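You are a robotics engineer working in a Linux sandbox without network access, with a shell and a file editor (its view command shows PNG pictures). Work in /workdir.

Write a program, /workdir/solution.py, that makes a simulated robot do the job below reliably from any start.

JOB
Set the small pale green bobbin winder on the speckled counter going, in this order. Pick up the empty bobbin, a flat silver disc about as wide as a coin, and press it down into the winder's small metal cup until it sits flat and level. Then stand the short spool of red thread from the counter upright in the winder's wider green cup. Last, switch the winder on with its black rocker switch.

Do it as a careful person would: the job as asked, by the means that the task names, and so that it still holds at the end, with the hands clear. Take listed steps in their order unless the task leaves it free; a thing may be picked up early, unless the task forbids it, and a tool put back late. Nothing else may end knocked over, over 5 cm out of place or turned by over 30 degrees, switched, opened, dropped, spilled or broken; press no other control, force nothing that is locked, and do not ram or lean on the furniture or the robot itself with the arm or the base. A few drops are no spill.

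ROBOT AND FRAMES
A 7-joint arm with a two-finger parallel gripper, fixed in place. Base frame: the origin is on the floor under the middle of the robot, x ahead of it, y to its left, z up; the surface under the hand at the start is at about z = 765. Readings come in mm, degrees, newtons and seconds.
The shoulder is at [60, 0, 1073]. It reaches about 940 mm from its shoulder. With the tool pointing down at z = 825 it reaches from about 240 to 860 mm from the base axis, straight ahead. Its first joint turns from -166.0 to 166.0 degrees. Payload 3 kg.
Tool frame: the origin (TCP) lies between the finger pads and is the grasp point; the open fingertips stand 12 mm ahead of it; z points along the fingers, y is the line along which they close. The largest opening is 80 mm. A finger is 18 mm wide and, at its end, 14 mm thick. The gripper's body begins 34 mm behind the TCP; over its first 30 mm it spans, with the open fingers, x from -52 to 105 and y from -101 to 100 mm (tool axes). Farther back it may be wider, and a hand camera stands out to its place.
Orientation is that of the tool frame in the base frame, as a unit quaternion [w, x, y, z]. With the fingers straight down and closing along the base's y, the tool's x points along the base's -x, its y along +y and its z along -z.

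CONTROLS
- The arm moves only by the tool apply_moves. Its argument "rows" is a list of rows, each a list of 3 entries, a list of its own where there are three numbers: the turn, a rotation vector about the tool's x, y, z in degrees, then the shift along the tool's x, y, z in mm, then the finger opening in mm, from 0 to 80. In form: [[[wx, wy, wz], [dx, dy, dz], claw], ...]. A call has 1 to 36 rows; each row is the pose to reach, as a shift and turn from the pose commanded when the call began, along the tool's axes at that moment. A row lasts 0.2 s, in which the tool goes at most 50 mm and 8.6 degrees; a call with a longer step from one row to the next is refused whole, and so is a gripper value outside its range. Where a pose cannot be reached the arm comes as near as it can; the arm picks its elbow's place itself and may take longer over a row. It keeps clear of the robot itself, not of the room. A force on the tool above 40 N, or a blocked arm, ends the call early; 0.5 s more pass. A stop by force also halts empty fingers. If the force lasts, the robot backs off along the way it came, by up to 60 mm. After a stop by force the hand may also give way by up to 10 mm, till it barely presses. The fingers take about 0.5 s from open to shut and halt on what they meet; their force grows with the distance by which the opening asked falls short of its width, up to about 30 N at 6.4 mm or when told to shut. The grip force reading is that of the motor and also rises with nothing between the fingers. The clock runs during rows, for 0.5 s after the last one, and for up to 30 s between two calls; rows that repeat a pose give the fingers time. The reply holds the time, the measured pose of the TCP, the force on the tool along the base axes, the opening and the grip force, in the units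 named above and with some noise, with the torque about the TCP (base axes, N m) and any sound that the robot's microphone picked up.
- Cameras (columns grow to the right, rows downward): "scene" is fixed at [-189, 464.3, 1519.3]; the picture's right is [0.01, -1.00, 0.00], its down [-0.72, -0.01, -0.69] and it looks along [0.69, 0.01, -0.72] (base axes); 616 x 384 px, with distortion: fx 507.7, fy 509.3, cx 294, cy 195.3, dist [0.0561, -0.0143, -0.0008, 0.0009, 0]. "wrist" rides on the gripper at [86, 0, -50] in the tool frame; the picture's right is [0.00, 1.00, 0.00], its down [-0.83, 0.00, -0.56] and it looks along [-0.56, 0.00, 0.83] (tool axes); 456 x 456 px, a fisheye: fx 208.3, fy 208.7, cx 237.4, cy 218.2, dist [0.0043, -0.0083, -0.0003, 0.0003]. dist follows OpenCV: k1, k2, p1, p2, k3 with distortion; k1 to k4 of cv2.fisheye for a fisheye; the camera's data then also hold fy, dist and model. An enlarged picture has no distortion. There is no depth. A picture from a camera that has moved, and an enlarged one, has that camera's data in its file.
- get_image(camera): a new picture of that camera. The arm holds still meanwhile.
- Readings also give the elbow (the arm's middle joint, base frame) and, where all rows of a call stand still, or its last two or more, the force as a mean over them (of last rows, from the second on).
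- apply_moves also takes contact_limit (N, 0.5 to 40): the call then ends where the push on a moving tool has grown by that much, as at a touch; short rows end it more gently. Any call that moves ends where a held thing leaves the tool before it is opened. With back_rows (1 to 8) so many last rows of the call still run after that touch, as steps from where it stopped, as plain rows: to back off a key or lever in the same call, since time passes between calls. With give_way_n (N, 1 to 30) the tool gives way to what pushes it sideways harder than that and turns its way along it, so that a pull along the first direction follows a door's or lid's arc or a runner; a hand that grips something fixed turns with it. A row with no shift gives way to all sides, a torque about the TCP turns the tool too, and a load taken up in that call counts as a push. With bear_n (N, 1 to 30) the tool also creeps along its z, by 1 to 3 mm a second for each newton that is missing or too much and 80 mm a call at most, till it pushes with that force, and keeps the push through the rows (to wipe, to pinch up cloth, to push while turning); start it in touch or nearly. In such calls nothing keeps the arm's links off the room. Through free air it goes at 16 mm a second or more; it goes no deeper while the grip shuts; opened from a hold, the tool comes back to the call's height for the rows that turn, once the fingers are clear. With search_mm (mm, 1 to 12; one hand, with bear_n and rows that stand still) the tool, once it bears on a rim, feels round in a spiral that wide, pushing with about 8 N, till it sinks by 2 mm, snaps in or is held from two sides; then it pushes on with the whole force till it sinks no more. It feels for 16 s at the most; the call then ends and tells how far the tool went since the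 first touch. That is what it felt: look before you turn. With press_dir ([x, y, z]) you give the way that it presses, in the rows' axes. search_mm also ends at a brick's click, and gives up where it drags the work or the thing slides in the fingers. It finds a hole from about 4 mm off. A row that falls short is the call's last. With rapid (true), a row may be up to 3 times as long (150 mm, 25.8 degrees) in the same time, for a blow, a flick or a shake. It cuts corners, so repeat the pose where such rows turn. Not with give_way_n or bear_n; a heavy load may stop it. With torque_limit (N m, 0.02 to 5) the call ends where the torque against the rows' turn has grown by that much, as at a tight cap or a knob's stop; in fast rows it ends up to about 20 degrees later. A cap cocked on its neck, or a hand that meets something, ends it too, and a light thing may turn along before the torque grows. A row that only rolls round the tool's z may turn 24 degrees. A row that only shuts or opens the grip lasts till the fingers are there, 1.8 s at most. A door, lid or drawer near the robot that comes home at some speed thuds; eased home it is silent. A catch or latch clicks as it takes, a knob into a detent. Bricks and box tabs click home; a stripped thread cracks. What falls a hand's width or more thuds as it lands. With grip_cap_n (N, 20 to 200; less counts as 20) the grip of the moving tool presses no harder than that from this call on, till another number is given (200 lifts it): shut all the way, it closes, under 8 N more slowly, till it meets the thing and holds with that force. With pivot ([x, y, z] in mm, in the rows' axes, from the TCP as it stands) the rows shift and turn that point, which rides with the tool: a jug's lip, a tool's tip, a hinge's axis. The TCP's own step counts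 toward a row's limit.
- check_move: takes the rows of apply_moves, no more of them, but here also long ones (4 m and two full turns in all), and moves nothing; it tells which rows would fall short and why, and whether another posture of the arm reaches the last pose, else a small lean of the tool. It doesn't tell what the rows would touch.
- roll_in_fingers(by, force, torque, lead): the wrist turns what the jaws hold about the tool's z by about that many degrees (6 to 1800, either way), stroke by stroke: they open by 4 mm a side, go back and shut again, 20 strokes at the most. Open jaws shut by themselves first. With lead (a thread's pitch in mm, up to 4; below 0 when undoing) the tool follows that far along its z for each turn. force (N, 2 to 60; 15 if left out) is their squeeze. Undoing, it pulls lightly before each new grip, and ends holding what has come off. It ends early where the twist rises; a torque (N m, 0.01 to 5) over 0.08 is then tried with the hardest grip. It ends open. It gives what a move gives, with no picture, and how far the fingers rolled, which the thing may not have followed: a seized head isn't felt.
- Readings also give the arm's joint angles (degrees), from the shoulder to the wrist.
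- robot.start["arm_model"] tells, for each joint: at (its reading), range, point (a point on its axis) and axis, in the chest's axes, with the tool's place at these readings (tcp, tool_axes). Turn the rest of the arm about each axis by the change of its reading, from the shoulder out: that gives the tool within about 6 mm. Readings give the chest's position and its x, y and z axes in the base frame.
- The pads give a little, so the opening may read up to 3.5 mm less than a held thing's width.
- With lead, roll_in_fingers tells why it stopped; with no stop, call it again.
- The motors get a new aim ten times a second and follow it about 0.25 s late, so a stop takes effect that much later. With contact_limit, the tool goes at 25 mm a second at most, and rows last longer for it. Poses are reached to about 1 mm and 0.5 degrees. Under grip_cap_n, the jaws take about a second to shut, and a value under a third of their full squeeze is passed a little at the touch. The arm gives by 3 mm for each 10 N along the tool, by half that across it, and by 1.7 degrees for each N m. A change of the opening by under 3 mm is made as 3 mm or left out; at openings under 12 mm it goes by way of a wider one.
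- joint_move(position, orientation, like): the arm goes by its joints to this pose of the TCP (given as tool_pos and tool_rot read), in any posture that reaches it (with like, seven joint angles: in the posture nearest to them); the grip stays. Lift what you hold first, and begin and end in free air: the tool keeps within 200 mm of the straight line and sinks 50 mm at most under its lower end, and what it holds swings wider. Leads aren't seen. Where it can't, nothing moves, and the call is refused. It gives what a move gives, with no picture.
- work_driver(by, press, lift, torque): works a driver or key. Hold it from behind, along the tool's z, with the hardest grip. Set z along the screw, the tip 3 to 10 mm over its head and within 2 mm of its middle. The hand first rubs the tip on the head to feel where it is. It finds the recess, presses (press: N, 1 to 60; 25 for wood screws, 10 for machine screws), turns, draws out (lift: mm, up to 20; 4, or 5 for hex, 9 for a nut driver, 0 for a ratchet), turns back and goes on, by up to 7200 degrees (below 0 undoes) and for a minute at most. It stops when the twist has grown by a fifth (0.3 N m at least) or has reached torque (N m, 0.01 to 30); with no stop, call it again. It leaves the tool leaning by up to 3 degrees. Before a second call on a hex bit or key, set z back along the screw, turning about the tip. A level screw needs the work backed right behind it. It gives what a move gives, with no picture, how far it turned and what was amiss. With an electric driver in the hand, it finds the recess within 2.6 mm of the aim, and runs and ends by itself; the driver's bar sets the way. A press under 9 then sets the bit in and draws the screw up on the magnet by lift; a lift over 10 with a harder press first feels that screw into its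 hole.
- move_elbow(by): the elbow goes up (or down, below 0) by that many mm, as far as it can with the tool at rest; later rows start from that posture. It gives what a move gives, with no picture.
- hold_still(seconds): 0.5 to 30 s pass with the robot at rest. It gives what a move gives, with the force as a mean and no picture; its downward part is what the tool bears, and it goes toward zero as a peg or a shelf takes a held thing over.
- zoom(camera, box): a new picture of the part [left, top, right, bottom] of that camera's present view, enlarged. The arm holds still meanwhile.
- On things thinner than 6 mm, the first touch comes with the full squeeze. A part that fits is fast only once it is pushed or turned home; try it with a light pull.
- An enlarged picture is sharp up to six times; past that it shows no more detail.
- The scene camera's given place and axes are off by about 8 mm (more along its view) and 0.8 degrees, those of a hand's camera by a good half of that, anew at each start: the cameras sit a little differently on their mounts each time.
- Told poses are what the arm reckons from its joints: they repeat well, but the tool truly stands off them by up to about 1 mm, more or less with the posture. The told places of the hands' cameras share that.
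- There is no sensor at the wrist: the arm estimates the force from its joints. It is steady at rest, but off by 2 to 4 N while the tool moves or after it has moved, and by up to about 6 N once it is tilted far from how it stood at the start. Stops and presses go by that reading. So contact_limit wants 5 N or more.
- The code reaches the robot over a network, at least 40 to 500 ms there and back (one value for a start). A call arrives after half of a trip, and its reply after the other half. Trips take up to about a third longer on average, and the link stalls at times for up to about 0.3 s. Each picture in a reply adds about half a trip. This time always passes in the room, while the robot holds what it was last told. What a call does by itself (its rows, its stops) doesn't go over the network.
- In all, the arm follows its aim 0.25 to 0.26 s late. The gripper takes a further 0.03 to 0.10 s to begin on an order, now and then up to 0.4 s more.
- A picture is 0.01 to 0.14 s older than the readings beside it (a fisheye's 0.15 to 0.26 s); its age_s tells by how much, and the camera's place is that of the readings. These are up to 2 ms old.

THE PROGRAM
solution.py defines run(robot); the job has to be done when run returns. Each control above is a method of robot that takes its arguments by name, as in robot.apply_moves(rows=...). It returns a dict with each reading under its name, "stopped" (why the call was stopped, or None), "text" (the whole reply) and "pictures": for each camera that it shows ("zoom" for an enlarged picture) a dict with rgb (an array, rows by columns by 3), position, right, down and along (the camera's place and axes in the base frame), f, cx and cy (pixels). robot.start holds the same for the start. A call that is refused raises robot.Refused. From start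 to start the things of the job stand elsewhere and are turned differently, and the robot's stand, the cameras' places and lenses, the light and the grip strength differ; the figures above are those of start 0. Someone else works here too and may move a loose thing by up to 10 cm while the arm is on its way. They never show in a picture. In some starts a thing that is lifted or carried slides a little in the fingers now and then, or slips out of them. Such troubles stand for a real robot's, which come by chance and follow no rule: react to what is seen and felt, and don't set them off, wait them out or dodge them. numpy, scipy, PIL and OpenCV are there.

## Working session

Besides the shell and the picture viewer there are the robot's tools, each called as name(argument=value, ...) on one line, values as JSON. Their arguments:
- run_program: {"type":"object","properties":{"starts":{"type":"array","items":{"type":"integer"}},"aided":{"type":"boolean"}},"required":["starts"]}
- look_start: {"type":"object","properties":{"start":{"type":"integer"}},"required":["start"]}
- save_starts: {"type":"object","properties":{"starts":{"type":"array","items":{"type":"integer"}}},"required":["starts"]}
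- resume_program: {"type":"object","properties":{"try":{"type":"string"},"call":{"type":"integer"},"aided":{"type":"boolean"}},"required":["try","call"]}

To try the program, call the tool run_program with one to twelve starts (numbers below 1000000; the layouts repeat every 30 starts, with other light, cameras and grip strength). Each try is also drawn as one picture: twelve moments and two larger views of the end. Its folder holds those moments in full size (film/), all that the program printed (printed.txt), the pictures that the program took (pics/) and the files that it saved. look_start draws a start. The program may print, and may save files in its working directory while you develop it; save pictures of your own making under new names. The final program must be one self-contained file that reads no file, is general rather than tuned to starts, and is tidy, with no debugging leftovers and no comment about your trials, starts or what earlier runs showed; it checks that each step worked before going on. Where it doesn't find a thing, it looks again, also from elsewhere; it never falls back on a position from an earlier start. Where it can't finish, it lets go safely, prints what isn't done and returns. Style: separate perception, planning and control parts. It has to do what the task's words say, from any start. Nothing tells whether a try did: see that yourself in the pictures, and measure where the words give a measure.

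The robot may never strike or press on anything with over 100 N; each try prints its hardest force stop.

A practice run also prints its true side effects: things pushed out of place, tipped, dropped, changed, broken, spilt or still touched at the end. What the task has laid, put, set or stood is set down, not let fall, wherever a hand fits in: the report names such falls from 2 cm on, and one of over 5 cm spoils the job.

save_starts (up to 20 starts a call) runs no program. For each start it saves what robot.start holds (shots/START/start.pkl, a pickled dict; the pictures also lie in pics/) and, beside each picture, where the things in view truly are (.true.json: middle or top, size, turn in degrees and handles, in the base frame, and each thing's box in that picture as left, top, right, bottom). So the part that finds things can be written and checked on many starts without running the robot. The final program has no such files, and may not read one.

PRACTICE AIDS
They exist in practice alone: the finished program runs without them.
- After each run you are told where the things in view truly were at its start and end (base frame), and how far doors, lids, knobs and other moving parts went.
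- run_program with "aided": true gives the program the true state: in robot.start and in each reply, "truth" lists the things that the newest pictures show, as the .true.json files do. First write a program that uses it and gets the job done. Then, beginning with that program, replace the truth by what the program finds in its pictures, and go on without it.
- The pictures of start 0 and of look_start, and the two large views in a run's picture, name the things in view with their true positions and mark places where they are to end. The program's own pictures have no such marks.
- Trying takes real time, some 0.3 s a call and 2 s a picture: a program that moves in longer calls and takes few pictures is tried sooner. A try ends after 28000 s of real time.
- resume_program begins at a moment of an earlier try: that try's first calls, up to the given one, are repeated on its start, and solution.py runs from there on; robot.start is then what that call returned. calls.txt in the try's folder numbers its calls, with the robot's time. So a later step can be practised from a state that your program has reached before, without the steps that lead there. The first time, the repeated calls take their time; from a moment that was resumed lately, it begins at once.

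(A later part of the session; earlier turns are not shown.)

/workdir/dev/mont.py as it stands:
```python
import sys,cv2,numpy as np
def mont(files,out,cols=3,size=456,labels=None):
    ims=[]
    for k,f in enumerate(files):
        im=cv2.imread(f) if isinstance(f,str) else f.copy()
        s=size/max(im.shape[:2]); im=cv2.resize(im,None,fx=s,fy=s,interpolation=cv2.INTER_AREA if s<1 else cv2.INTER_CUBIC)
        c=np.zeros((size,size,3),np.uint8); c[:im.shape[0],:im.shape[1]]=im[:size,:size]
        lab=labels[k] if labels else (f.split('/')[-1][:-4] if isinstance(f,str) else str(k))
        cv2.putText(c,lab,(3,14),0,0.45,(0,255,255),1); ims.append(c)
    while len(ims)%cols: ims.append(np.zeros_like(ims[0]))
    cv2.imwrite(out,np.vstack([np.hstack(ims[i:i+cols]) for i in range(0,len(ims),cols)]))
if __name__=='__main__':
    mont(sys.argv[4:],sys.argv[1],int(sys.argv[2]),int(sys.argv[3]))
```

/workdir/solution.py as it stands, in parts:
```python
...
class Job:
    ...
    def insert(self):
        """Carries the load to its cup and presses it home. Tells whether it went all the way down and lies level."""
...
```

run_program(starts=[181,182,183,184,185,186,187,188,189,190])

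```text
start 181: the program ran to its end; ended at 101 s after 77 calls; force stops 1, the hardest at 40 N; side effects: none; picture: runs/051_start181/film.png
truly, at the start (base frame, mm): empty bobbin middle [265.0, 321.0, 771.0], turned 142.0 degrees; bobbin winder bobbin seat top [518.0, 634.0, 811.0], turned -45.0 degrees; thread spool middle [371.0, 601.0, 786.0], turned -36.0 degrees; bobbin winder spool holder top [470.0, 689.0, 808.0], turned -45.0 degrees; bobbin winder power switch middle [471.0, 640.0, 813.0], turned to -7.0 degrees (shut -7.0, open 7.0); card in a laminating pouch middle [566.0, 240.0, 795.0], turned -45.0 degrees; thread spool middle [361.0, 431.0, 786.0], turned 45.0 degrees; laminator reverse button middle [598.0, 463.0, 858.0], slid to -0.0 (shut 0.0, open 3.0); laminator middle [686.0, 360.0, 810.0], turned -45.0 degrees
truly, at the end (base frame, mm): empty bobbin middle [519.0, 634.0, 817.0], turned -94.0 degrees; bobbin winder bobbin seat top [518.0, 634.0, 811.0], turned -72.0 degrees; thread spool middle [470.0, 690.0, 829.0], turned -47.0 degrees; bobbin winder spool holder top [470.0, 689.0, 808.0], turned -45.0 degrees; bobbin winder power switch middle [470.0, 640.0, 813.0], turned to 7.0 degrees (shut -7.0, open 7.0); thread spool middle [361.0, 431.0, 786.0], turned 45.0 degrees; sewing machine handwheel middle [307.0, 697.0, 985.0], turned to 0.0 degrees (shut 0.0, open 360.0); sewing machine power switch middle [301.0, 704.0, 805.0], turned to -7.0 degrees (shut -7.0, open 7.0); bobbin winder spindle cup middle [518.0, 634.0, 811.0], turned to 3213.1 degrees (shut 0.0, open 360.0); bobbin winder middle [488.0, 658.0, 794.0], turned -45.0 degrees; sewing machine stitch dial middle [202.0, 704.0, 915.0],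 turned to 0.0 degrees (shut 0.0, open 70.0); laminator reverse button middle [598.0, 463.0, 858.0], slid to -0.0 (shut 0.0, open 3.0); thread spool middle [226.0, 792.0, 1071.0], turned 45.0 degrees; card in a laminating pouch middle [566.0, 240.0, 795.0], turned -45.0 degrees; sewing machine middle [165.0, 857.0, 915.0], turned -45.0 degrees; laminator middle [686.0, 360.0, 810.0], turned -45.0 degrees
truly, parts that move: bobbin winder power switch turns from -7 (shut) to 7 (open) degrees: -7 at the start, -7 to 7 on the way, 7 at the end; laminator reverse button slides from 0 (shut) to 3 (open) mm: -0 at the start, -0 to -0 on the way, -0 at the end; sewing machine handwheel turns from 0 (shut) to 360 (open) degrees: 0 at the start, 0 to 0 on the way, 0 at the end; sewing machine stitch dial turns from 0 (shut) to 70 (open) degrees: 0 at the start, 0 to 0 on the way, 0 at the end; bobbin winder spindle cup turns from 0 (shut) to 360 (open) degrees: 0 at the start, -0.1 to 3213.1 on the way, 3213.1 at the end; sewing machine power switch turns from -7 (shut) to 7 (open) degrees: -7 at the start, -7 to -7 on the way, -7 at the end
Done: the bobbin and the spool are in their cups and the winder runs.

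start 182: the program ran to its end; ended at 96 s after 80 calls; force stops 0; side effects: none; picture: runs/051_start182/film.png
truly, at the start (base frame, mm): empty bobbin middle [309.0, 322.0, 771.0], turned 125.0 degrees; bobbin winder bobbin seat top [518.0, 634.0, 811.0], turned -45.0 degrees; thread spool middle [477.0, 519.0, 786.0], turned -142.0 degrees; bobbin winder spool holder top [470.0, 689.0, 808.0], turned -45.0 degrees; bobbin winder power switch middle [470.0, 640.0, 813.0], turned to -7.0 degrees (shut -7.0, open 7.0); sewing machine handwheel middle [307.0, 698.0, 985.0], turned to 0.0 degrees (shut 0.0, open 360.0); thread spool middle [361.0, 431.0, 786.0], turned 45.0 degrees; sewing machine stitch dial middle [202.0, 704.0, 915.0], turned to 0.0 degrees (shut 0.0, open 70.0); thread spool middle [226.0, 792.0, 1071.0], turned 45.0 degrees
truly, at the end (base frame, mm): empty bobbin middle [518.0, 634.0, 817.0], turned 51.0 degrees; bobbin winder bobbin seat top [518.0, 634.0, 811.0], turned -151.0 degrees; thread spool middle [470.0, 689.0, 829.0], turned -10.0 degrees; bobbin winder spool holder top [470.0, 689.0, 808.0], turned -45.0 degrees; bobbin winder power switch middle [470.0, 640.0, 813.0], turned to 7.0 degrees (shut -7.0, open 7.0); thread spool middle [361.0, 431.0, 786.0], turned 45.0 degrees; sewing machine handwheel middle [307.0, 698.0, 985.0], turned to 0.0 degrees (shut 0.0, open 360.0); sewing machine power switch middle [301.0, 704.0, 805.0], turned to -7.0 degrees (shut -7.0, open 7.0); bobbin winder spindle cup middle [518.0, 634.0, 811.0], turned to 3133.6 degrees (shut 0.0, open 360.0); bobbin winder middle [488.0, 658.0, 794.0], turned -45.0 degrees; sewing machine stitch dial middle [202.0, 704.0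, 915.0], turned to 0.0 degrees (shut 0.0, open 70.0); laminator reverse button middle [598.0, 463.0, 858.0], slid to -0.0 (shut 0.0, open 3.0); thread spool middle [226.0, 792.0, 1071.0], turned 45.0 degrees; card in a laminating pouch middle [566.0, 240.0, 795.0], turned -45.0 degrees; sewing machine middle [164.0, 857.0, 915.0], turned -45.0 degrees; laminator middle [686.0, 361.0, 810.0], turned -45.0 degrees
truly, parts that move: bobbin winder power switch turns from -7 (shut) to 7 (open) degrees: -7 at the start, -7 to 7 on the way, 7 at the end; sewing machine handwheel turns from 0 (shut) to 360 (open) degrees: 0 at the start, 0 to 0 on the way, 0 at the end; sewing machine stitch dial turns from 0 (shut) to 70 (open) degrees: 0 at the start, 0 to 0 on the way, 0 at the end; laminator reverse button slides from 0 (shut) to 3 (open) mm: -0 at the start, -0 to -0 on the way, -0 at the end; bobbin winder spindle cup turns from 0 (shut) to 360 (open) degrees: 0 at the start, 0 to 3133.6 on the way, 3133.6 at the end; sewing machine power switch turns from -7 (shut) to 7 (open) degrees: -7 at the start, -7 to -7 on the way, -7 at the end
Done: the bobbin and the spool are in their cups and the winder runs.

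start 183: the program ran to its end; ended at 94 s after 86 calls; force stops 0; side effects: none; picture: runs/051_start183/film.png
truly, at the start (base frame, mm): empty bobbin middle [306.0, 334.0, 771.0], turned -29.0 degrees; bobbin winder bobbin seat top [715.0, 182.0, 811.0], turned -90.0 degrees; thread spool middle [372.0, 378.0, 786.0], turned 99.0 degrees; bobbin winder spool holder top [720.0, 255.0, 808.0], turned -90.0 degrees; bobbin winder power switch middle [685.0, 220.0, 813.0], turned to -7.0 degrees (shut -7.0, open 7.0); thread spool middle [460.0, 150.0, 786.0], turned 0.0 degrees; laminator reverse button middle [650.0, 5.0, 858.0], slid to -0.0 (shut 0.0, open 3.0); sewing machine handwheel middle [610.0, 376.0, 985.0], turned to 0.0 degrees (shut 0.0, open 360.0); card in a laminating pouch middle [470.0, -130.0, 795.0], turned -90.0 degrees
truly, at the end (base frame, mm): empty bobbin middle [715.0, 181.0, 817.0], turned 163.0 degrees; bobbin winder bobbin seat top [715.0, 182.0, 811.0], turned 65.0 degrees; thread spool middle [720.0, 255.0, 829.0], turned 147.0 degrees; bobbin winder spool holder top [720.0, 255.0, 808.0], turned -90.0 degrees; bobbin winder power switch middle [685.0, 220.0, 813.0], turned to 7.0 degrees (shut -7.0, open 7.0); thread spool middle [460.0, 150.0, 786.0], turned 0.0 degrees; sewing machine handwheel middle [610.0, 376.0, 985.0], turned to 0.0 degrees (shut 0.0, open 360.0); sewing machine power switch middle [610.0, 385.0, 805.0], turned to -7.0 degrees (shut -7.0, open 7.0); bobbin winder spindle cup middle [715.0, 182.0, 811.0], turned to 3035.5 degrees (shut 0.0, open 360.0); bobbin winder middle [710.0, 220.0, 794.0], turned -90.0 degrees; sewing machine stitch dial middle [540.0, 455.0, 915.0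], turned to 0.0 degrees (shut 0.0, open 70.0); laminator reverse button middle [650.0, 5.0, 858.0], slid to -0.0 (shut 0.0, open 3.0); thread spool middle [620.0, 500.0, 1071.0], turned 0.0 degrees; card in a laminating pouch middle [470.0, -130.0, 795.0], turned -90.0 degrees; sewing machine middle [623.0, 590.0, 915.0], turned -90.0 degrees; laminator middle [640.0, -130.0, 810.0], turned -90.0 degrees
truly, parts that move: bobbin winder power switch turns from -7 (shut) to 7 (open) degrees: -7 at the start, -7 to 7 on the way, 7 at the end; laminator reverse button slides from 0 (shut) to 3 (open) mm: -0 at the start, -0 to -0 on the way, -0 at the end; sewing machine handwheel turns from 0 (shut) to 360 (open) degrees: 0 at the start, 0 to 0 on the way, 0 at the end; sewing machine stitch dial turns from 0 (shut) to 70 (open) degrees: 0 at the start, 0 to 0 on the way, 0 at the end; sewing machine power switch turns from -7 (shut) to 7 (open) degrees: -7 at the start, -7 to -7 on the way, -7 at the end; bobbin winder spindle cup turns from 0 (shut) to 360 (open) degrees: 0 at the start, -0.4 to 3035.5 on the way, 3035.5 at the end; sewing machine bobbin door turns from 0 (shut) to 92 (open) degrees: 0 at the start, 0 to 0 on the way, 0 at the end; sewing machine foot lever turns from 0 (shut) to 40 (open) degrees: 0.2 at the start, 0.2 to 0.2 on the way, 0.2 at the end
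Done: the bobbin and the spool are in their cups and the winder runs.

start 184: the program ran to its end; ended at 137 s after 94 calls; force stops 0; side effects: none; picture: runs/051_start184/film.png
truly, at the start (base frame, mm): empty bobbin middle [688.0, 200.0, 771.0], turned -112.0 degrees; bobbin winder bobbin seat top [765.0, 82.0, 811.0], turned -90.0 degrees; thread spool middle [386.0, -74.0, 786.0], turned -89.0 degrees; bobbin winder spool holder top [770.0, 155.0, 808.0], turned -90.0 degrees; bobbin winder power switch middle [735.0, 120.0, 813.0], turned to -7.0 degrees (shut -7.0, open 7.0); thread spool middle [670.0, 400.0, 1071.0], turned 0.0 degrees; sewing machine stitch dial middle [590.0, 355.0, 915.0], turned to 0.0 degrees (shut 0.0, open 70.0); sewing machine handwheel middle [660.0, 276.0, 985.0], turned to 0.0 degrees (shut 0.0, open 360.0); sewing machine middle [673.0, 490.0, 915.0], turned -90.0 degrees; leather bookmark middle [420.0, 520.0, 766.0], turned -90.0 degrees
truly, at the end (base frame, mm): empty bobbin middle [764.0, 83.0, 817.0], turned -149.0 degrees; bobbin winder bobbin seat top [765.0, 82.0, 811.0], turned -148.0 degrees; thread spool middle [771.0, 154.0, 829.0], turned -41.0 degrees; bobbin winder spool holder top [770.0, 155.0, 808.0], turned -90.0 degrees; bobbin winder power switch middle [735.0, 120.0, 813.0], turned to 7.0 degrees (shut -7.0, open 7.0); thread spool middle [510.0, 50.0, 786.0], turned 0.0 degrees; sewing machine handwheel middle [660.0, 276.0, 985.0], turned to 0.0 degrees (shut 0.0, open 360.0); sewing machine power switch middle [660.0, 285.0, 805.0], turned to -7.0 degrees (shut -7.0, open 7.0); bobbin winder spindle cup middle [765.0, 82.0, 811.0], turned to 3181.8 degrees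 (shut 0.0, open 360.0); bobbin winder middle [760.0, 120.0, 794.0], turned -90.0 degrees; sewing machine stitch dial middle [590.0, 355.0, 915.0], turned to 0.0 degrees (shut 0.0, open 70.0); laminator reverse button middle [700.0, -95.0, 858.0], slid to -0.0 (shut 0.0, open 3.0); thread spool middle [670.0, 400.0, 1071.0], turned 0.0 degrees; card in a laminating pouch middle [520.0, -230.0, 795.0], turned -90.0 degrees; sewing machine middle [673.0, 490.0, 915.0], turned -90.0 degrees; laminator middle [690.0, -230.0, 810.0], turned -90.0 degrees
truly, parts that move: bobbin winder power switch turns from -7 (shut) to 7 (open) degrees: -7 at the start, -7 to 7 on the way, 7 at the end; sewing machine stitch dial turns from 0 (shut) to 70 (open) degrees: 0 at the start, 0 to 0 on the way, 0 at the end; sewing machine handwheel turns from 0 (shut) to 360 (open) degrees: 0 at the start, 0 to 0 on the way, 0 at the end; laminator reverse button slides from 0 (shut) to 3 (open) mm: -0 at the start, -0 to -0 on the way, -0 at the end; bobbin winder spindle cup turns from 0 (shut) to 360 (open) degrees: 0 at the start, 0 to 3181.8 on the way, 3181.8 at the end; sewing machine power switch turns from -7 (shut) to 7 (open) degrees: -7 at the start, -7 to -7 on the way, -7 at the end
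Done: the bobbin and the spool are in their cups and the winder runs.

start 185: the program ran to its end; ended at 116 s after 79 calls; force stops 1, the hardest at 40 N; side effects: none; picture: runs/051_start185/film.png
truly, at the start (base frame, mm): empty bobbin middle [132.0, 574.0, 771.0], turned 60.0 degrees; bobbin winder bobbin seat top [377.0, 634.0, 811.0], turned -45.0 degrees; thread spool middle [110.0, 386.0, 786.0], turned 120.0 degrees; bobbin winder spool holder top [329.0, 689.0, 808.0], turned -45.0 degrees; bobbin winder power switch middle [329.0, 640.0, 813.0], turned to -7.0 degrees (shut -7.0, open 7.0); card in a laminating pouch middle [424.0, 240.0, 795.0], turned -45.0 degrees; laminator reverse button middle [456.0, 463.0, 858.0], slid to -0.0 (shut 0.0, open 3.0); laminator middle [545.0, 361.0, 810.0], turned -45.0 degrees; thread spool middle [219.0, 431.0, 786.0], turned 45.0 degrees
truly, at the end (base frame, mm): empty bobbin middle [377.0, 634.0, 817.0], turned 99.0 degrees; bobbin winder bobbin seat top [377.0, 634.0, 811.0], turned 105.0 degrees; thread spool middle [329.0, 690.0, 829.0], turned 174.0 degrees; bobbin winder spool holder top [329.0, 689.0, 808.0], turned -45.0 degrees; bobbin winder power switch middle [329.0, 640.0, 813.0], turned to 7.0 degrees (shut -7.0, open 7.0); thread spool middle [219.0, 431.0, 786.0], turned 45.0 degrees; sewing machine handwheel middle [165.0, 698.0, 985.0], turned to 0.0 degrees (shut 0.0, open 360.0); sewing machine power switch middle [159.0, 704.0, 805.0], turned to -7.0 degrees (shut -7.0, open 7.0); bobbin winder spindle cup middle [377.0, 634.0, 811.0], turned to 3390.2 degrees (shut 0.0, open 360.0); bobbin winder middle [347.0, 658.0, 794.0], turned -45.0 degrees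; sewing machine stitch dial middle [60.0, 704.0, 915.0], turned to 0.0 degrees (shut 0.0, open 70.0); laminator reverse button middle [456.0, 463.0, 858.0], slid to -0.0 (shut 0.0, open 3.0); thread spool middle [85.0, 792.0, 1071.0], turned 45.0 degrees; card in a laminating pouch middle [424.0, 240.0, 795.0], turned -45.0 degrees; sewing machine middle [23.0, 857.0, 915.0], turned -45.0 degrees; laminator middle [545.0, 361.0, 810.0], turned -45.0 degrees
truly, parts that move: bobbin winder power switch turns from -7 (shut) to 7 (open) degrees: -7 at the start, -7 to 7 on the way, 7 at the end; laminator reverse button slides from 0 (shut) to 3 (open) mm: -0 at the start, -0 to -0 on the way, -0 at the end; sewing machine handwheel turns from 0 (shut) to 360 (open) degrees: 0 at the start, 0 to 0 on the way, 0 at the end; sewing machine stitch dial turns from 0 (shut) to 70 (open) degrees: 0 at the start, 0 to 0 on the way, 0 at the end; sewing machine power switch turns from -7 (shut) to 7 (open) degrees: -7 at the start, -7 to -7 on the way, -7 at the end; bobbin winder spindle cup turns from 0 (shut) to 360 (open) degrees: 0 at the start, 0 to 3390.2 on the way, 3390.2 at the end; thread drawer slides from 0 (shut) to 379 (open) mm: 0 at the start, 0 to 0 on the way, 0 at the end
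Done: the bobbin and the spool are in their cups and the winder runs.

start 186: the program ran to its end; ended at 281 s after 171 calls; force stops 0; side effects: none; picture: runs/051_start186/film.png
truly, at the start (base frame, mm): empty bobbin middle [248.0, 421.0, 771.0], turned -169.0 degrees; bobbin winder bobbin seat top [518.0, 634.0, 811.0], turned -45.0 degrees; thread spool middle [342.0, 238.0, 786.0], turned -41.0 degrees; bobbin winder spool holder top [470.0, 689.0, 808.0], turned -45.0 degrees; bobbin winder power switch middle [471.0, 640.0, 813.0], turned to -7.0 degrees (shut -7.0, open 7.0); card in a laminating pouch middle [566.0, 240.0, 795.0], turned -45.0 degrees; thread spool middle [361.0, 431.0, 786.0], turned 45.0 degrees; laminator reverse button middle [598.0, 463.0, 858.0], slid to -0.0 (shut 0.0, open 3.0); laminator middle [686.0, 360.0, 810.0], turned -45.0 degrees
truly, at the end (base frame, mm): empty bobbin middle [518.0, 634.0, 817.0], turned -177.0 degrees; bobbin winder bobbin seat top [518.0, 634.0, 811.0], turned -62.0 degrees; thread spool middle [472.0, 689.0, 829.0], turned 85.0 degrees; bobbin winder spool holder top [470.0, 689.0, 808.0], turned -45.0 degrees; bobbin winder power switch middle [470.0, 640.0, 813.0], turned to 7.0 degrees (shut -7.0, open 7.0); thread spool middle [361.0, 431.0, 786.0], turned 45.0 degrees; sewing machine handwheel middle [307.0, 697.0, 985.0], turned to 0.0 degrees (shut 0.0, open 360.0); sewing machine power switch middle [301.0, 704.0, 805.0], turned to -7.0 degrees (shut -7.0, open 7.0); bobbin winder spindle cup middle [518.0, 634.0, 811.0], turned to 3583.1 degrees (shut 0.0, open 360.0); bobbin winder middle [488.0, 658.0, 794.0], turned -45.0 degrees; sewing machine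 stitch dial middle [202.0, 704.0, 915.0], turned to 0.0 degrees (shut 0.0, open 70.0); laminator reverse button middle [598.0, 463.0, 858.0], slid to -0.0 (shut 0.0, open 3.0); card in a laminating pouch middle [566.0, 240.0, 795.0], turned -45.0 degrees; sewing machine middle [165.0, 857.0, 915.0], turned -45.0 degrees; laminator middle [686.0, 360.0, 810.0], turned -45.0 degrees; bobbin winder cord middle [637.0, 761.0, 796.0]
truly, parts that move: bobbin winder power switch turns from -7 (shut) to 7 (open) degrees: -7 at the start, -7 to 7 on the way, 7 at the end; laminator reverse button slides from 0 (shut) to 3 (open) mm: -0 at the start, -0 to -0 on the way, -0 at the end; sewing machine handwheel turns from 0 (shut) to 360 (open) degrees: 0 at the start, 0 to 0 on the way, 0 at the end; sewing machine stitch dial turns from 0 (shut) to 70 (open) degrees: 0 at the start, 0 to 0 on the way, 0 at the end; sewing machine power switch turns from -7 (shut) to 7 (open) degrees: -7 at the start, -7 to -7 on the way, -7 at the end; bobbin winder spindle cup turns from 0 (shut) to 360 (open) degrees: 0 at the start, 0 to 3583.1 on the way, 3583.1 at the end
Done: the bobbin and the spool are in their cups and the winder runs.

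start 187: the program ran to its end; ended at 104 s after 88 calls; force stops 0; side effects: none; picture: runs/051_start187/film.png
truly, at the start (base frame, mm): empty bobbin middle [380.0, 325.0, 771.0], turned -4.0 degrees; bobbin winder bobbin seat top [765.0, 132.0, 811.0], turned -90.0 degrees; thread spool middle [381.0, -9.0, 786.0], turned -31.0 degrees; bobbin winder spool holder top [770.0, 205.0, 808.0], turned -90.0 degrees; bobbin winder power switch middle [735.0, 170.0, 813.0], turned to -7.0 degrees (shut -7.0, open 7.0); thread spool middle [510.0, 100.0, 786.0], turned 0.0 degrees; sewing machine handwheel middle [660.0, 326.0, 985.0], turned to 0.0 degrees (shut 0.0, open 360.0); laminator reverse button middle [700.0, -45.0, 858.0], slid to -0.0 (shut 0.0, open 3.0); card in a laminating pouch middle [520.0, -180.0, 795.0], turned -90.0 degrees; sewing machine stitch dial middle [590.0, 405.0, 915.0], turned to 0.0 degrees (shut 0.0, open 70.0)
truly, at the end (base frame, mm): empty bobbin middle [764.0, 132.0, 817.0], turned 179.0 degrees; bobbin winder bobbin seat top [765.0, 132.0, 811.0], turned 66.0 degrees; thread spool middle [770.0, 204.0, 829.0], turned 109.0 degrees; bobbin winder spool holder top [770.0, 205.0, 808.0], turned -90.0 degrees; bobbin winder power switch middle [735.0, 170.0, 813.0], turned to 7.0 degrees (shut -7.0, open 7.0); thread spool middle [510.0, 100.0, 786.0], turned 0.0 degrees; sewing machine handwheel middle [660.0, 326.0, 985.0], turned to 0.0 degrees (shut 0.0, open 360.0); sewing machine power switch middle [660.0, 335.0, 805.0], turned to -7.0 degrees (shut -7.0, open 7.0); bobbin winder spindle cup middle [765.0, 132.0, 811.0], turned to 3036.3 degrees (shut 0.0, open 360.0); bobbin winder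 middle [760.0, 170.0, 794.0], turned -90.0 degrees; sewing machine stitch dial middle [590.0, 405.0, 915.0], turned to 0.0 degrees (shut 0.0, open 70.0); laminator reverse button middle [700.0, -45.0, 858.0], slid to -0.0 (shut 0.0, open 3.0); thread spool middle [670.0, 450.0, 1071.0], turned 0.0 degrees; card in a laminating pouch middle [520.0, -180.0, 795.0], turned -90.0 degrees; sewing machine middle [673.0, 540.0, 915.0], turned -90.0 degrees; laminator middle [690.0, -180.0, 810.0], turned -90.0 degrees
truly, parts that move: bobbin winder power switch turns from -7 (shut) to 7 (open) degrees: -7 at the start, -7 to 7 on the way, 7 at the end; sewing machine handwheel turns from 0 (shut) to 360 (open) degrees: 0 at the start, 0 to 0 on the way, 0 at the end; laminator reverse button slides from 0 (shut) to 3 (open) mm: -0 at the start, -0 to -0 on the way, -0 at the end; sewing machine stitch dial turns from 0 (shut) to 70 (open) degrees: 0 at the start, 0 to 0 on the way, 0 at the end; sewing machine power switch turns from -7 (shut) to 7 (open) degrees: -7 at the start, -7 to -7 on the way, -7 at the end; bobbin winder spindle cup turns from 0 (shut) to 360 (open) degrees: 0 at the start, -1.1 to 3036.3 on the way, 3036.3 at the end; sewing machine bobbin door turns from 0 (shut) to 92 (open) degrees: 0 at the start, 0 to 0 on the way, 0 at the end; sewing machine needle bar slides from 0 (shut) to 20 (open) mm: 0.3 at the start, 0.3 to 0.3 on the way, 0.3 at the end
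Done: the bobbin and the spool are in their cups and the winder runs.

start 188: the program ran to its end; ended at 130 s after 87 calls; force stops 0; side effects: none; picture: runs/051_start188/film.png
truly, at the start (base frame, mm): empty bobbin middle [340.0, 238.0, 771.0], turned -162.0 degrees; bobbin winder bobbin seat top [518.0, 634.0, 811.0], turned -45.0 degrees; thread spool middle [397.0, 610.0, 786.0], turned 136.0 degrees; bobbin winder spool holder top [470.0, 689.0, 808.0], turned -45.0 degrees; bobbin winder power switch middle [471.0, 640.0, 813.0], turned to -7.0 degrees (shut -7.0, open 7.0); sewing machine handwheel middle [307.0, 697.0, 985.0], turned to 0.0 degrees (shut 0.0, open 360.0); thread spool middle [361.0, 431.0, 786.0], turned 45.0 degrees; sewing machine stitch dial middle [202.0, 704.0, 915.0], turned to 0.0 degrees (shut 0.0, open 70.0)
truly, at the end (base frame, mm): empty bobbin middle [518.0, 634.0, 817.0], turned -161.0 degrees; bobbin winder bobbin seat top [518.0, 634.0, 811.0], turned -94.0 degrees; thread spool middle [471.0, 689.0, 829.0], turned 152.0 degrees; bobbin winder spool holder top [470.0, 689.0, 808.0], turned -45.0 degrees; bobbin winder power switch middle [470.0, 640.0, 813.0], turned to 7.0 degrees (shut -7.0, open 7.0); thread spool middle [361.0, 431.0, 786.0], turned 45.0 degrees; sewing machine handwheel middle [307.0, 697.0, 985.0], turned to 0.0 degrees (shut 0.0, open 360.0); sewing machine power switch middle [301.0, 704.0, 805.0], turned to -7.0 degrees (shut -7.0, open 7.0); bobbin winder spindle cup middle [518.0, 634.0, 811.0], turned to 3911.2 degrees (shut 0.0, open 360.0); bobbin winder middle [488.0, 658.0, 794.0], turned -45.0 degrees; sewing machine stitch dial middle [202.0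, 704.0, 915.0], turned to 0.0 degrees (shut 0.0, open 70.0); laminator reverse button middle [598.0, 463.0, 858.0], slid to -0.0 (shut 0.0, open 3.0); thread spool middle [226.0, 792.0, 1071.0], turned 45.0 degrees; card in a laminating pouch middle [566.0, 240.0, 795.0], turned -45.0 degrees; sewing machine middle [165.0, 857.0, 915.0], turned -45.0 degrees; laminator middle [686.0, 360.0, 810.0], turned -45.0 degrees
truly, parts that move: bobbin winder power switch turns from -7 (shut) to 7 (open) degrees: -7 at the start, -7 to 7 on the way, 7 at the end; sewing machine handwheel turns from 0 (shut) to 360 (open) degrees: 0 at the start, 0 to 0 on the way, 0 at the end; sewing machine stitch dial turns from 0 (shut) to 70 (open) degrees: 0 at the start, 0 to 0 on the way, 0 at the end; sewing machine power switch turns from -7 (shut) to 7 (open) degrees: -7 at the start, -7 to -7 on the way, -7 at the end; laminator reverse button slides from 0 (shut) to 3 (open) mm: -0 at the start, -0 to -0 on the way, -0 at the end; bobbin winder spindle cup turns from 0 (shut) to 360 (open) degrees: 0 at the start, 0 to 3911.2 on the way, 3911.2 at the end
Done: the bobbin and the spool are in their cups and the winder runs.

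start 189: the program ran to its end; ended at 173 s after 127 calls; force stops 0; side effects: none; picture: runs/051_start189/film.png
truly, at the start (base frame, mm): empty bobbin middle [348.0, 523.0, 771.0], turned 2.0 degrees; bobbin winder bobbin seat top [412.0, 599.0, 811.0], turned -45.0 degrees; thread spool middle [132.0, 546.0, 786.0], turned 90.0 degrees; bobbin winder spool holder top [364.0, 654.0, 808.0], turned -45.0 degrees; bobbin winder power switch middle [364.0, 605.0, 813.0], turned to -7.0 degrees (shut -7.0, open 7.0); laminator reverse button middle [492.0, 428.0, 858.0], slid to -0.0 (shut 0.0, open 3.0); thread spool middle [255.0, 396.0, 786.0], turned 45.0 degrees; card in a laminating pouch middle [460.0, 205.0, 795.0], turned -45.0 degrees; laminator middle [580.0, 325.0, 810.0], turned -45.0 degrees; sewing machine handwheel middle [201.0, 662.0, 985.0], turned to 0.0 degrees (shut 0.0, open 360.0); bobbin winder spindle cup middle [412.0, 599.0, 811.0], turned to 0.0 degrees (shut 0.0, open 360.0); white buttons drawer middle [767.0, 478.0, 1162.0], slid to 0.0 (shut 0.0, open 101.0); bobbin winder middle [382.0, 622.0, 794.0], turned -45.0 degrees
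truly, at the end (base frame, mm): empty bobbin middle [413.0, 599.0, 817.0], turned 42.0 degrees; bobbin winder bobbin seat top [412.0, 599.0, 811.0], turned -33.0 degrees; thread spool middle [365.0, 654.0, 829.0], turned 58.0 degrees; bobbin winder spool holder top [364.0, 654.0, 808.0], turned -45.0 degrees; bobbin winder power switch middle [364.0, 604.0, 813.0], turned to 7.0 degrees (shut -7.0, open 7.0); thread spool middle [255.0, 396.0, 786.0], turned 45.0 degrees; sewing machine handwheel middle [201.0, 662.0, 985.0], turned to 0.0 degrees (shut 0.0, open 360.0); sewing machine power switch middle [195.0, 668.0, 805.0], turned to -7.0 degrees (shut -7.0, open 7.0); bobbin winder spindle cup middle [412.0, 599.0, 811.0], turned to 3611.9 degrees (shut 0.0, open 360.0); bobbin winder middle [382.0, 622.0, 794.0], turned -45.0 degrees; sewing machine stitch dial middle [96.0, 668.0, 915.0], turned to 0.0 degrees (shut 0.0, open 70.0); laminator reverse button middle [492.0, 428.0, 858.0], slid to -0.0 (shut 0.0, open 3.0); thread spool middle [120.0, 757.0, 1071.0], turned 45.0 degrees; card in a laminating pouch middle [460.0, 205.0, 795.0], turned -45.0 degrees; sewing machine middle [59.0, 822.0, 915.0], turned -45.0 degrees; laminator middle [580.0, 325.0, 810.0], turned -45.0 degrees
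truly, parts that move: bobbin winder power switch turns from -7 (shut) to 7 (open) degrees: -7 at the start, -7 to 7 on the way, 7 at the end; laminator reverse button slides from 0 (shut) to 3 (open) mm: -0 at the start, -0 to -0 on the way, -0 at the end; sewing machine handwheel turns from 0 (shut) to 360 (open) degrees: 0 at the start, 0 to 0 on the way, 0 at the end; bobbin winder spindle cup turns from 0 (shut) to 360 (open) degrees: 0 at the start, -2.9 to 3611.9 on the way, 3611.9 at the end; white buttons drawer slides from 0 (shut) to 101 (open) mm: 0 at the start, 0 to 0 on the way, 0 at the end; sewing machine stitch dial turns from 0 (shut) to 70 (open) degrees: 0 at the start, 0 to 0 on the way, 0 at the end; sewing machine power switch turns from -7 (shut) to 7 (open) degrees: -7 at the start, -7 to -7 on the way, -7 at the end; bobbins drawer slides from 0 (shut) to 379 (open) mm: 0 at the start, 0 to 0 on the way, 0 at the end
Done: the bobbin and the spool are in their cups and the winder runs.

start 190: the program ran to its end; ended at 238 s after 234 calls; force stops 0; side effects: none; picture: runs/051_start190/film.png
truly, at the start (base frame, mm): empty bobbin middle [28.0, 541.0, 771.0], turned 87.0 degrees; bobbin winder bobbin seat top [483.0, 670.0, 811.0], turned -45.0 degrees; thread spool middle [370.0, 254.0, 786.0], turned -105.0 degrees; bobbin winder spool holder top [435.0, 725.0, 808.0], turned -45.0 degrees; bobbin winder power switch middle [435.0, 675.0, 813.0], turned to -7.0 degrees (shut -7.0, open 7.0); thread spool middle [325.0, 467.0, 786.0], turned 45.0 degrees; sewing machine handwheel middle [271.0, 733.0, 985.0], turned to 0.0 degrees (shut 0.0, open 360.0); sewing machine stitch dial middle [167.0, 739.0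, 915.0], turned to 0.0 degrees (shut 0.0, open 70.0)
truly, at the end (base frame, mm): empty bobbin middle [483.0, 668.0, 817.0], turned -78.0 degrees; bobbin winder bobbin seat top [483.0, 670.0, 811.0], turned 80.0 degrees; thread spool middle [434.0, 726.0, 829.0], turned 93.0 degrees; bobbin winder spool holder top [435.0, 725.0, 808.0], turned -45.0 degrees; bobbin winder power switch middle [435.0, 675.0, 813.0], turned to 7.0 degrees (shut -7.0, open 7.0); thread spool middle [325.0, 467.0, 786.0], turned 45.0 degrees; sewing machine handwheel middle [271.0, 733.0, 985.0], turned to 0.0 degrees (shut 0.0, open 360.0); sewing machine power switch middle [265.0, 739.0, 805.0], turned to -7.0 degrees (shut -7.0, open 7.0); bobbin winder spindle cup middle [483.0, 670.0, 811.0], turned to 3004.5 degrees (shut 0.0, open 360.0); bobbin winder middle [453.0, 693.0, 794.0], turned -45.0 degrees; sewing machine stitch dial middle [167.0, 739.0, 915.0], turned to 0.0 degrees (shut 0.0, open 70.0); laminator reverse button middle [562.0, 498.0, 858.0], slid to -0.0 (shut 0.0, open 3.0); thread spool middle [191.0, 827.0, 1071.0], turned 45.0 degrees; card in a laminating pouch middle [530.0, 276.0, 795.0], turned -45.0 degrees; sewing machine middle [129.0, 893.0, 915.0], turned -45.0 degrees; laminator middle [651.0, 396.0, 810.0], turned -45.0 degrees
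truly, parts that move: bobbin winder power switch turns from -7 (shut) to 7 (open) degrees: -7 at the start, -7 to 7 on the way, 7 at the end; sewing machine handwheel turns from 0 (shut) to 360 (open) degrees: 0 at the start, 0 to 0 on the way, 0 at the end; sewing machine stitch dial turns from 0 (shut) to 70 (open) degrees: 0 at the start, 0 to 0 on the way, 0 at the end; laminator reverse button slides from 0 (shut) to 3 (open) mm: -0 at the start, -0 to -0 on the way, -0 at the end; sewing machine power switch turns from -7 (shut) to 7 (open) degrees: -7 at the start, -7 to -7 on the way, -7 at the end; bobbin winder spindle cup turns from 0 (shut) to 360 (open) degrees: 0 at the start, 0 to 3004.5 on the way, 3004.5 at the end
Done: the bobbin and the spool are in their cups and the winder runs.
```

```bash
cd /workdir && cmp solution.py old/final_v3.py && cmp solution.py runs/051_start190/solution.py && echo same; python - <<'E'
import sys,glob,os; sys.path.insert(0,'dev')
import cv2,numpy as np
for k in (184,186,189,190):
    L=[l.split() for l in open(f'runs/051_start{k}/calls.txt') if l[0].isdigit()]
    print(k,''.join((' %s(%.0fs):'%(l[0],float(l[1])) if int(l[0])%20==0 else '')+{'apply_moves':'m','zoom':'z','get_image':'g','check_move':'c','joint_move':'J'}.get(l[3],l[3]) for l in L))
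ims=[cv2.imread(f'runs/051_start{k}/film.png')[:600] for k in (186,189,190)]
cv2.imwrite('long_runs.png',np.vstack(ims))
E
```

```text
same
184 mgzmgmgmgmgmgmgzzmz 20(23s):zzzzzzzzzmJJJmgzmmmz 40(75s):mmmzzzzzzmgzmmmzmzzm 60(93s):zmmmzmmzmgzmmmzmzzmz 80(120s):mmmmmzmzzmmmmmz
186 mgzmgmgmgmgmgmgzzmz 20(29s):zzzzzzzzzmgzmmmzmmmz 40(55s):mgzmmmzmzzmzmmmmmzmm 60(81s):zmgzgzmgzmmmzmmmzzmg 80(114s):zmmmzmzzmzmmmmmzmmzm 100(143s):zmzmzmzmmgmmmmzmmmmz 120(182s):mgzmmmzmzzmzmmmmmzmm 140(208s):zmzmgzmmmzmzzmzmmmmm 160(267s):mmzmzzmmmmmz
189 mgzmgmgmgmgmgmgzmzm 20(28s):zzzzzzzzzzmgzzzzzzmg 40(43s):zmmmzmzzmzmmmzmmzmgz 60(74s):mmmzmmmzzmgzmmmzmzmz 80(104s):mmmmzmgzmmmzmzmmmmzm 100(136s):gzmmmzmzzmzmmmmmmmzm 120(163s):zzmmmmmz
190 mgzmgmgmgmgmgmgzmzm 20(25s):zzzzzzzzzzmgzmmmzmmm 40(43s):zzzzzzzzzmzmzmzmzmzm 60(67s):mzzzzzzzzzzzmmzzzzzz 80(78s):zzzzzzmzzzzzzzzzzzzz 100(86s):zzzzzzzmzzzzzzzzzzzz 120(95s):zzzzzzzzmzzzzzzzzzzz 140(105s):zzzzzzzzzmzmzmzmzmgm 160(142s):mmzmzmmmmzmmgzmmmzmm 180(172s):mzzzzzzmgzmmmzmzzmzm 200(191s):mmzmmzmmgzmmmzmmzzmz 220(220s):mmmmmzmzzmmmmmz
```

View /workdir/long_runs.png

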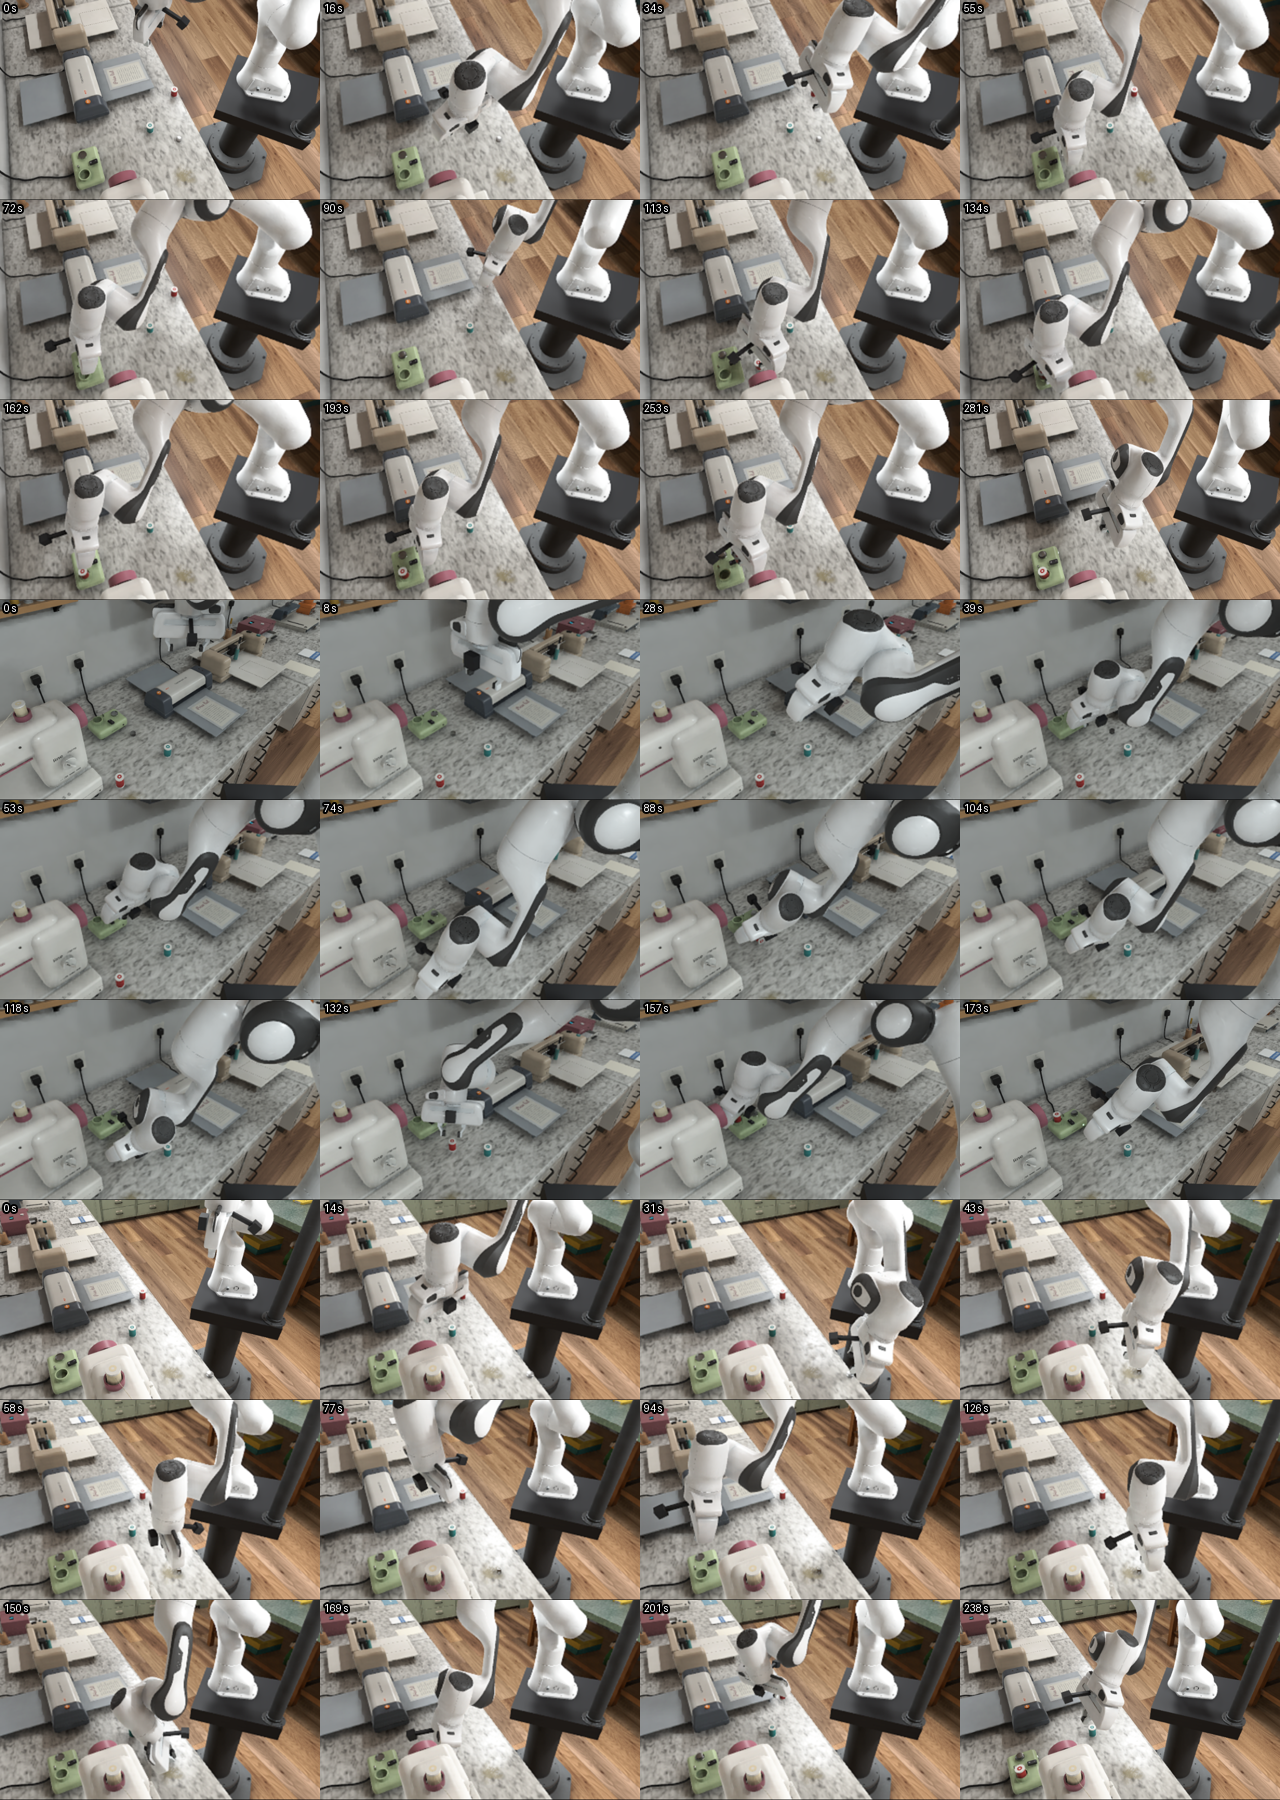

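```bash
cd /workdir && cat > dev/pics.py <<'E'
import sys,glob,os; sys.path.insert(0,'dev')
from mont import mont
import cv2
run,a,b=sys.argv[1],int(sys.argv[2]),int(sys.argv[3])
fs=[f for f in sorted(glob.glob(f'runs/{run}/pics/*.png')) if a<=int(os.path.basename(f)[:3])<=b]
print([os.path.basename(f) for f in fs])
mont([cv2.imread(f) for f in fs],sys.argv[4],5,256,[os.path.basename(f)[:-4] for f in fs])
E
sed -n '50,62p;92,116p' runs/051_start186/calls.txt | tr '\n' ';'; python dev/pics.py 051_start186 56 112 look186.png
```

```text
50 68.5 s apply_moves;51 68.8 s zoom;52 70.5 s apply_moves;53 71.7 s apply_moves;54 73.0 s apply_moves;55 75.3 s apply_moves;56 76.9 s apply_moves;57 77.1 s zoom;58 78.9 s apply_moves;59 80.5 s apply_moves;60 80.8 s zoom;61 84.7 s apply_moves;62 85.0 s get_image;92 134.3 s apply_moves;93 135.7 s apply_moves;94 137.3 s apply_moves;95 137.6 s zoom;96 139.4 s apply_moves;97 140.7 s apply_moves;98 141.0 s zoom;99 143.0 s apply_moves;100 143.3 s zoom;101 146.1 s apply_moves;102 146.4 s zoom;103 149.1 s apply_moves;104 149.4 s zoom;105 152.2 s apply_moves;106 152.5 s zoom;107 160.2 s apply_moves;108 162.4 s apply_moves;109 162.7 s get_image;110 166.1 s apply_moves;111 167.7 s apply_moves;112 168.8 s apply_moves;113 171.8 s apply_moves;114 172.1 s zoom;115 173.9 s apply_moves;116 177.0 s apply_moves;['057_zoom.png', '059_zoom.png', '061_zoom.png', '069_zoom.png', '072_zoom.png', '075_wrist.png', '076_zoom.png', '077_wrist.png', '078_zoom.png', '080_wrist.png', '081_zoom.png', '087_zoom.png', '092_zoom.png', '093_zoom.png', '096_wrist.png', '097_zoom.png', '102_zoom.png', '104_zoom.png', '105_zoom.png', '108_zoom.png']
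```

View /workdir/look186.png

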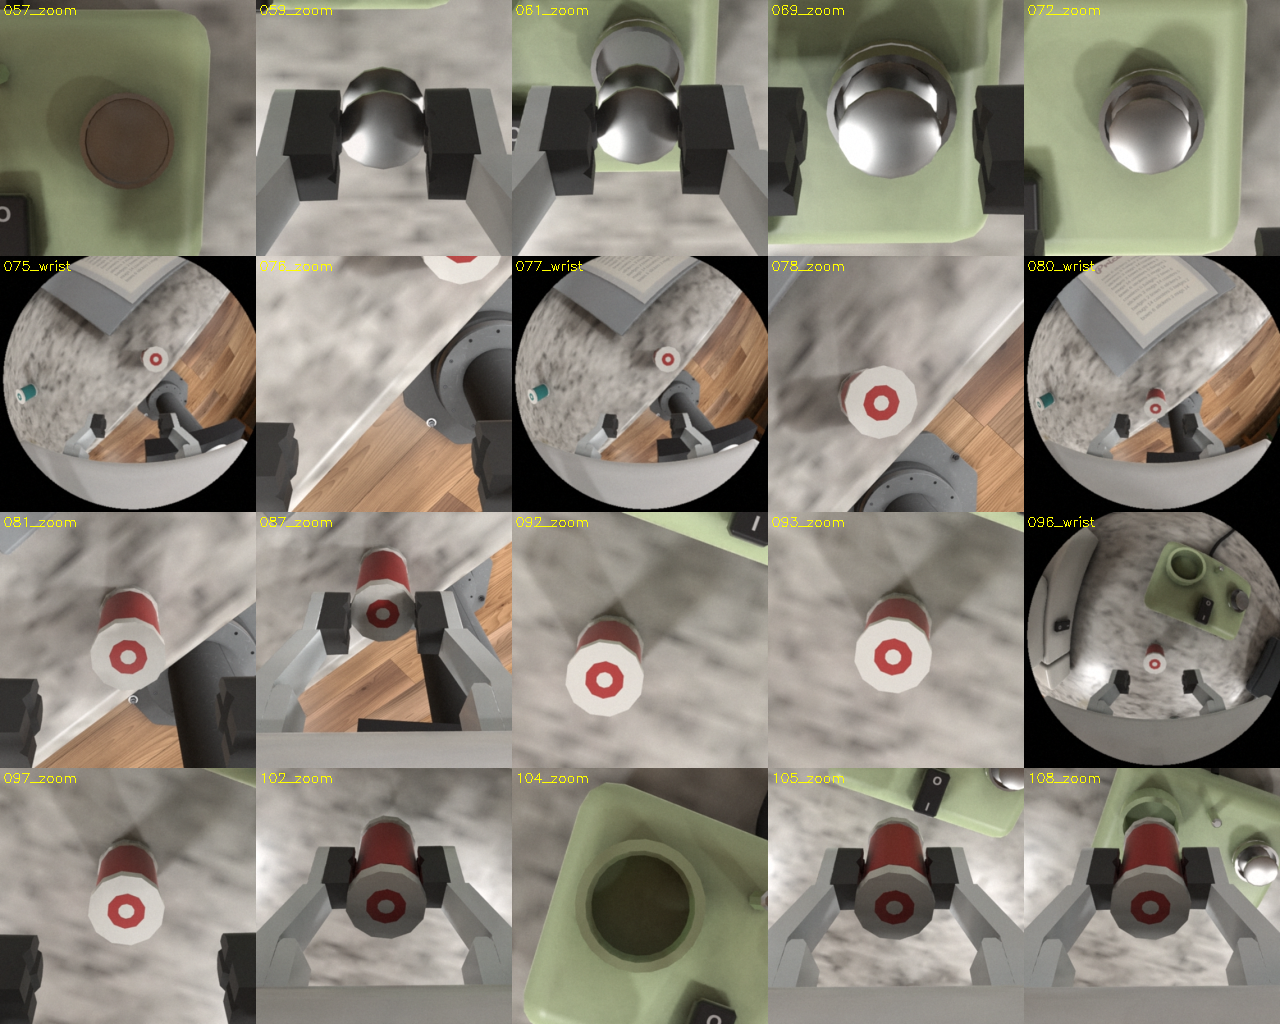

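```bash
cd /workdir && python dev/pics.py 051_start186 113 140 look186.png
```

```text
['115_zoom.png', '118_zoom.png', '121_zoom.png', '123_zoom.png', '125_zoom.png', '128_zoom.png', '132_wrist.png', '138_zoom.png']
```

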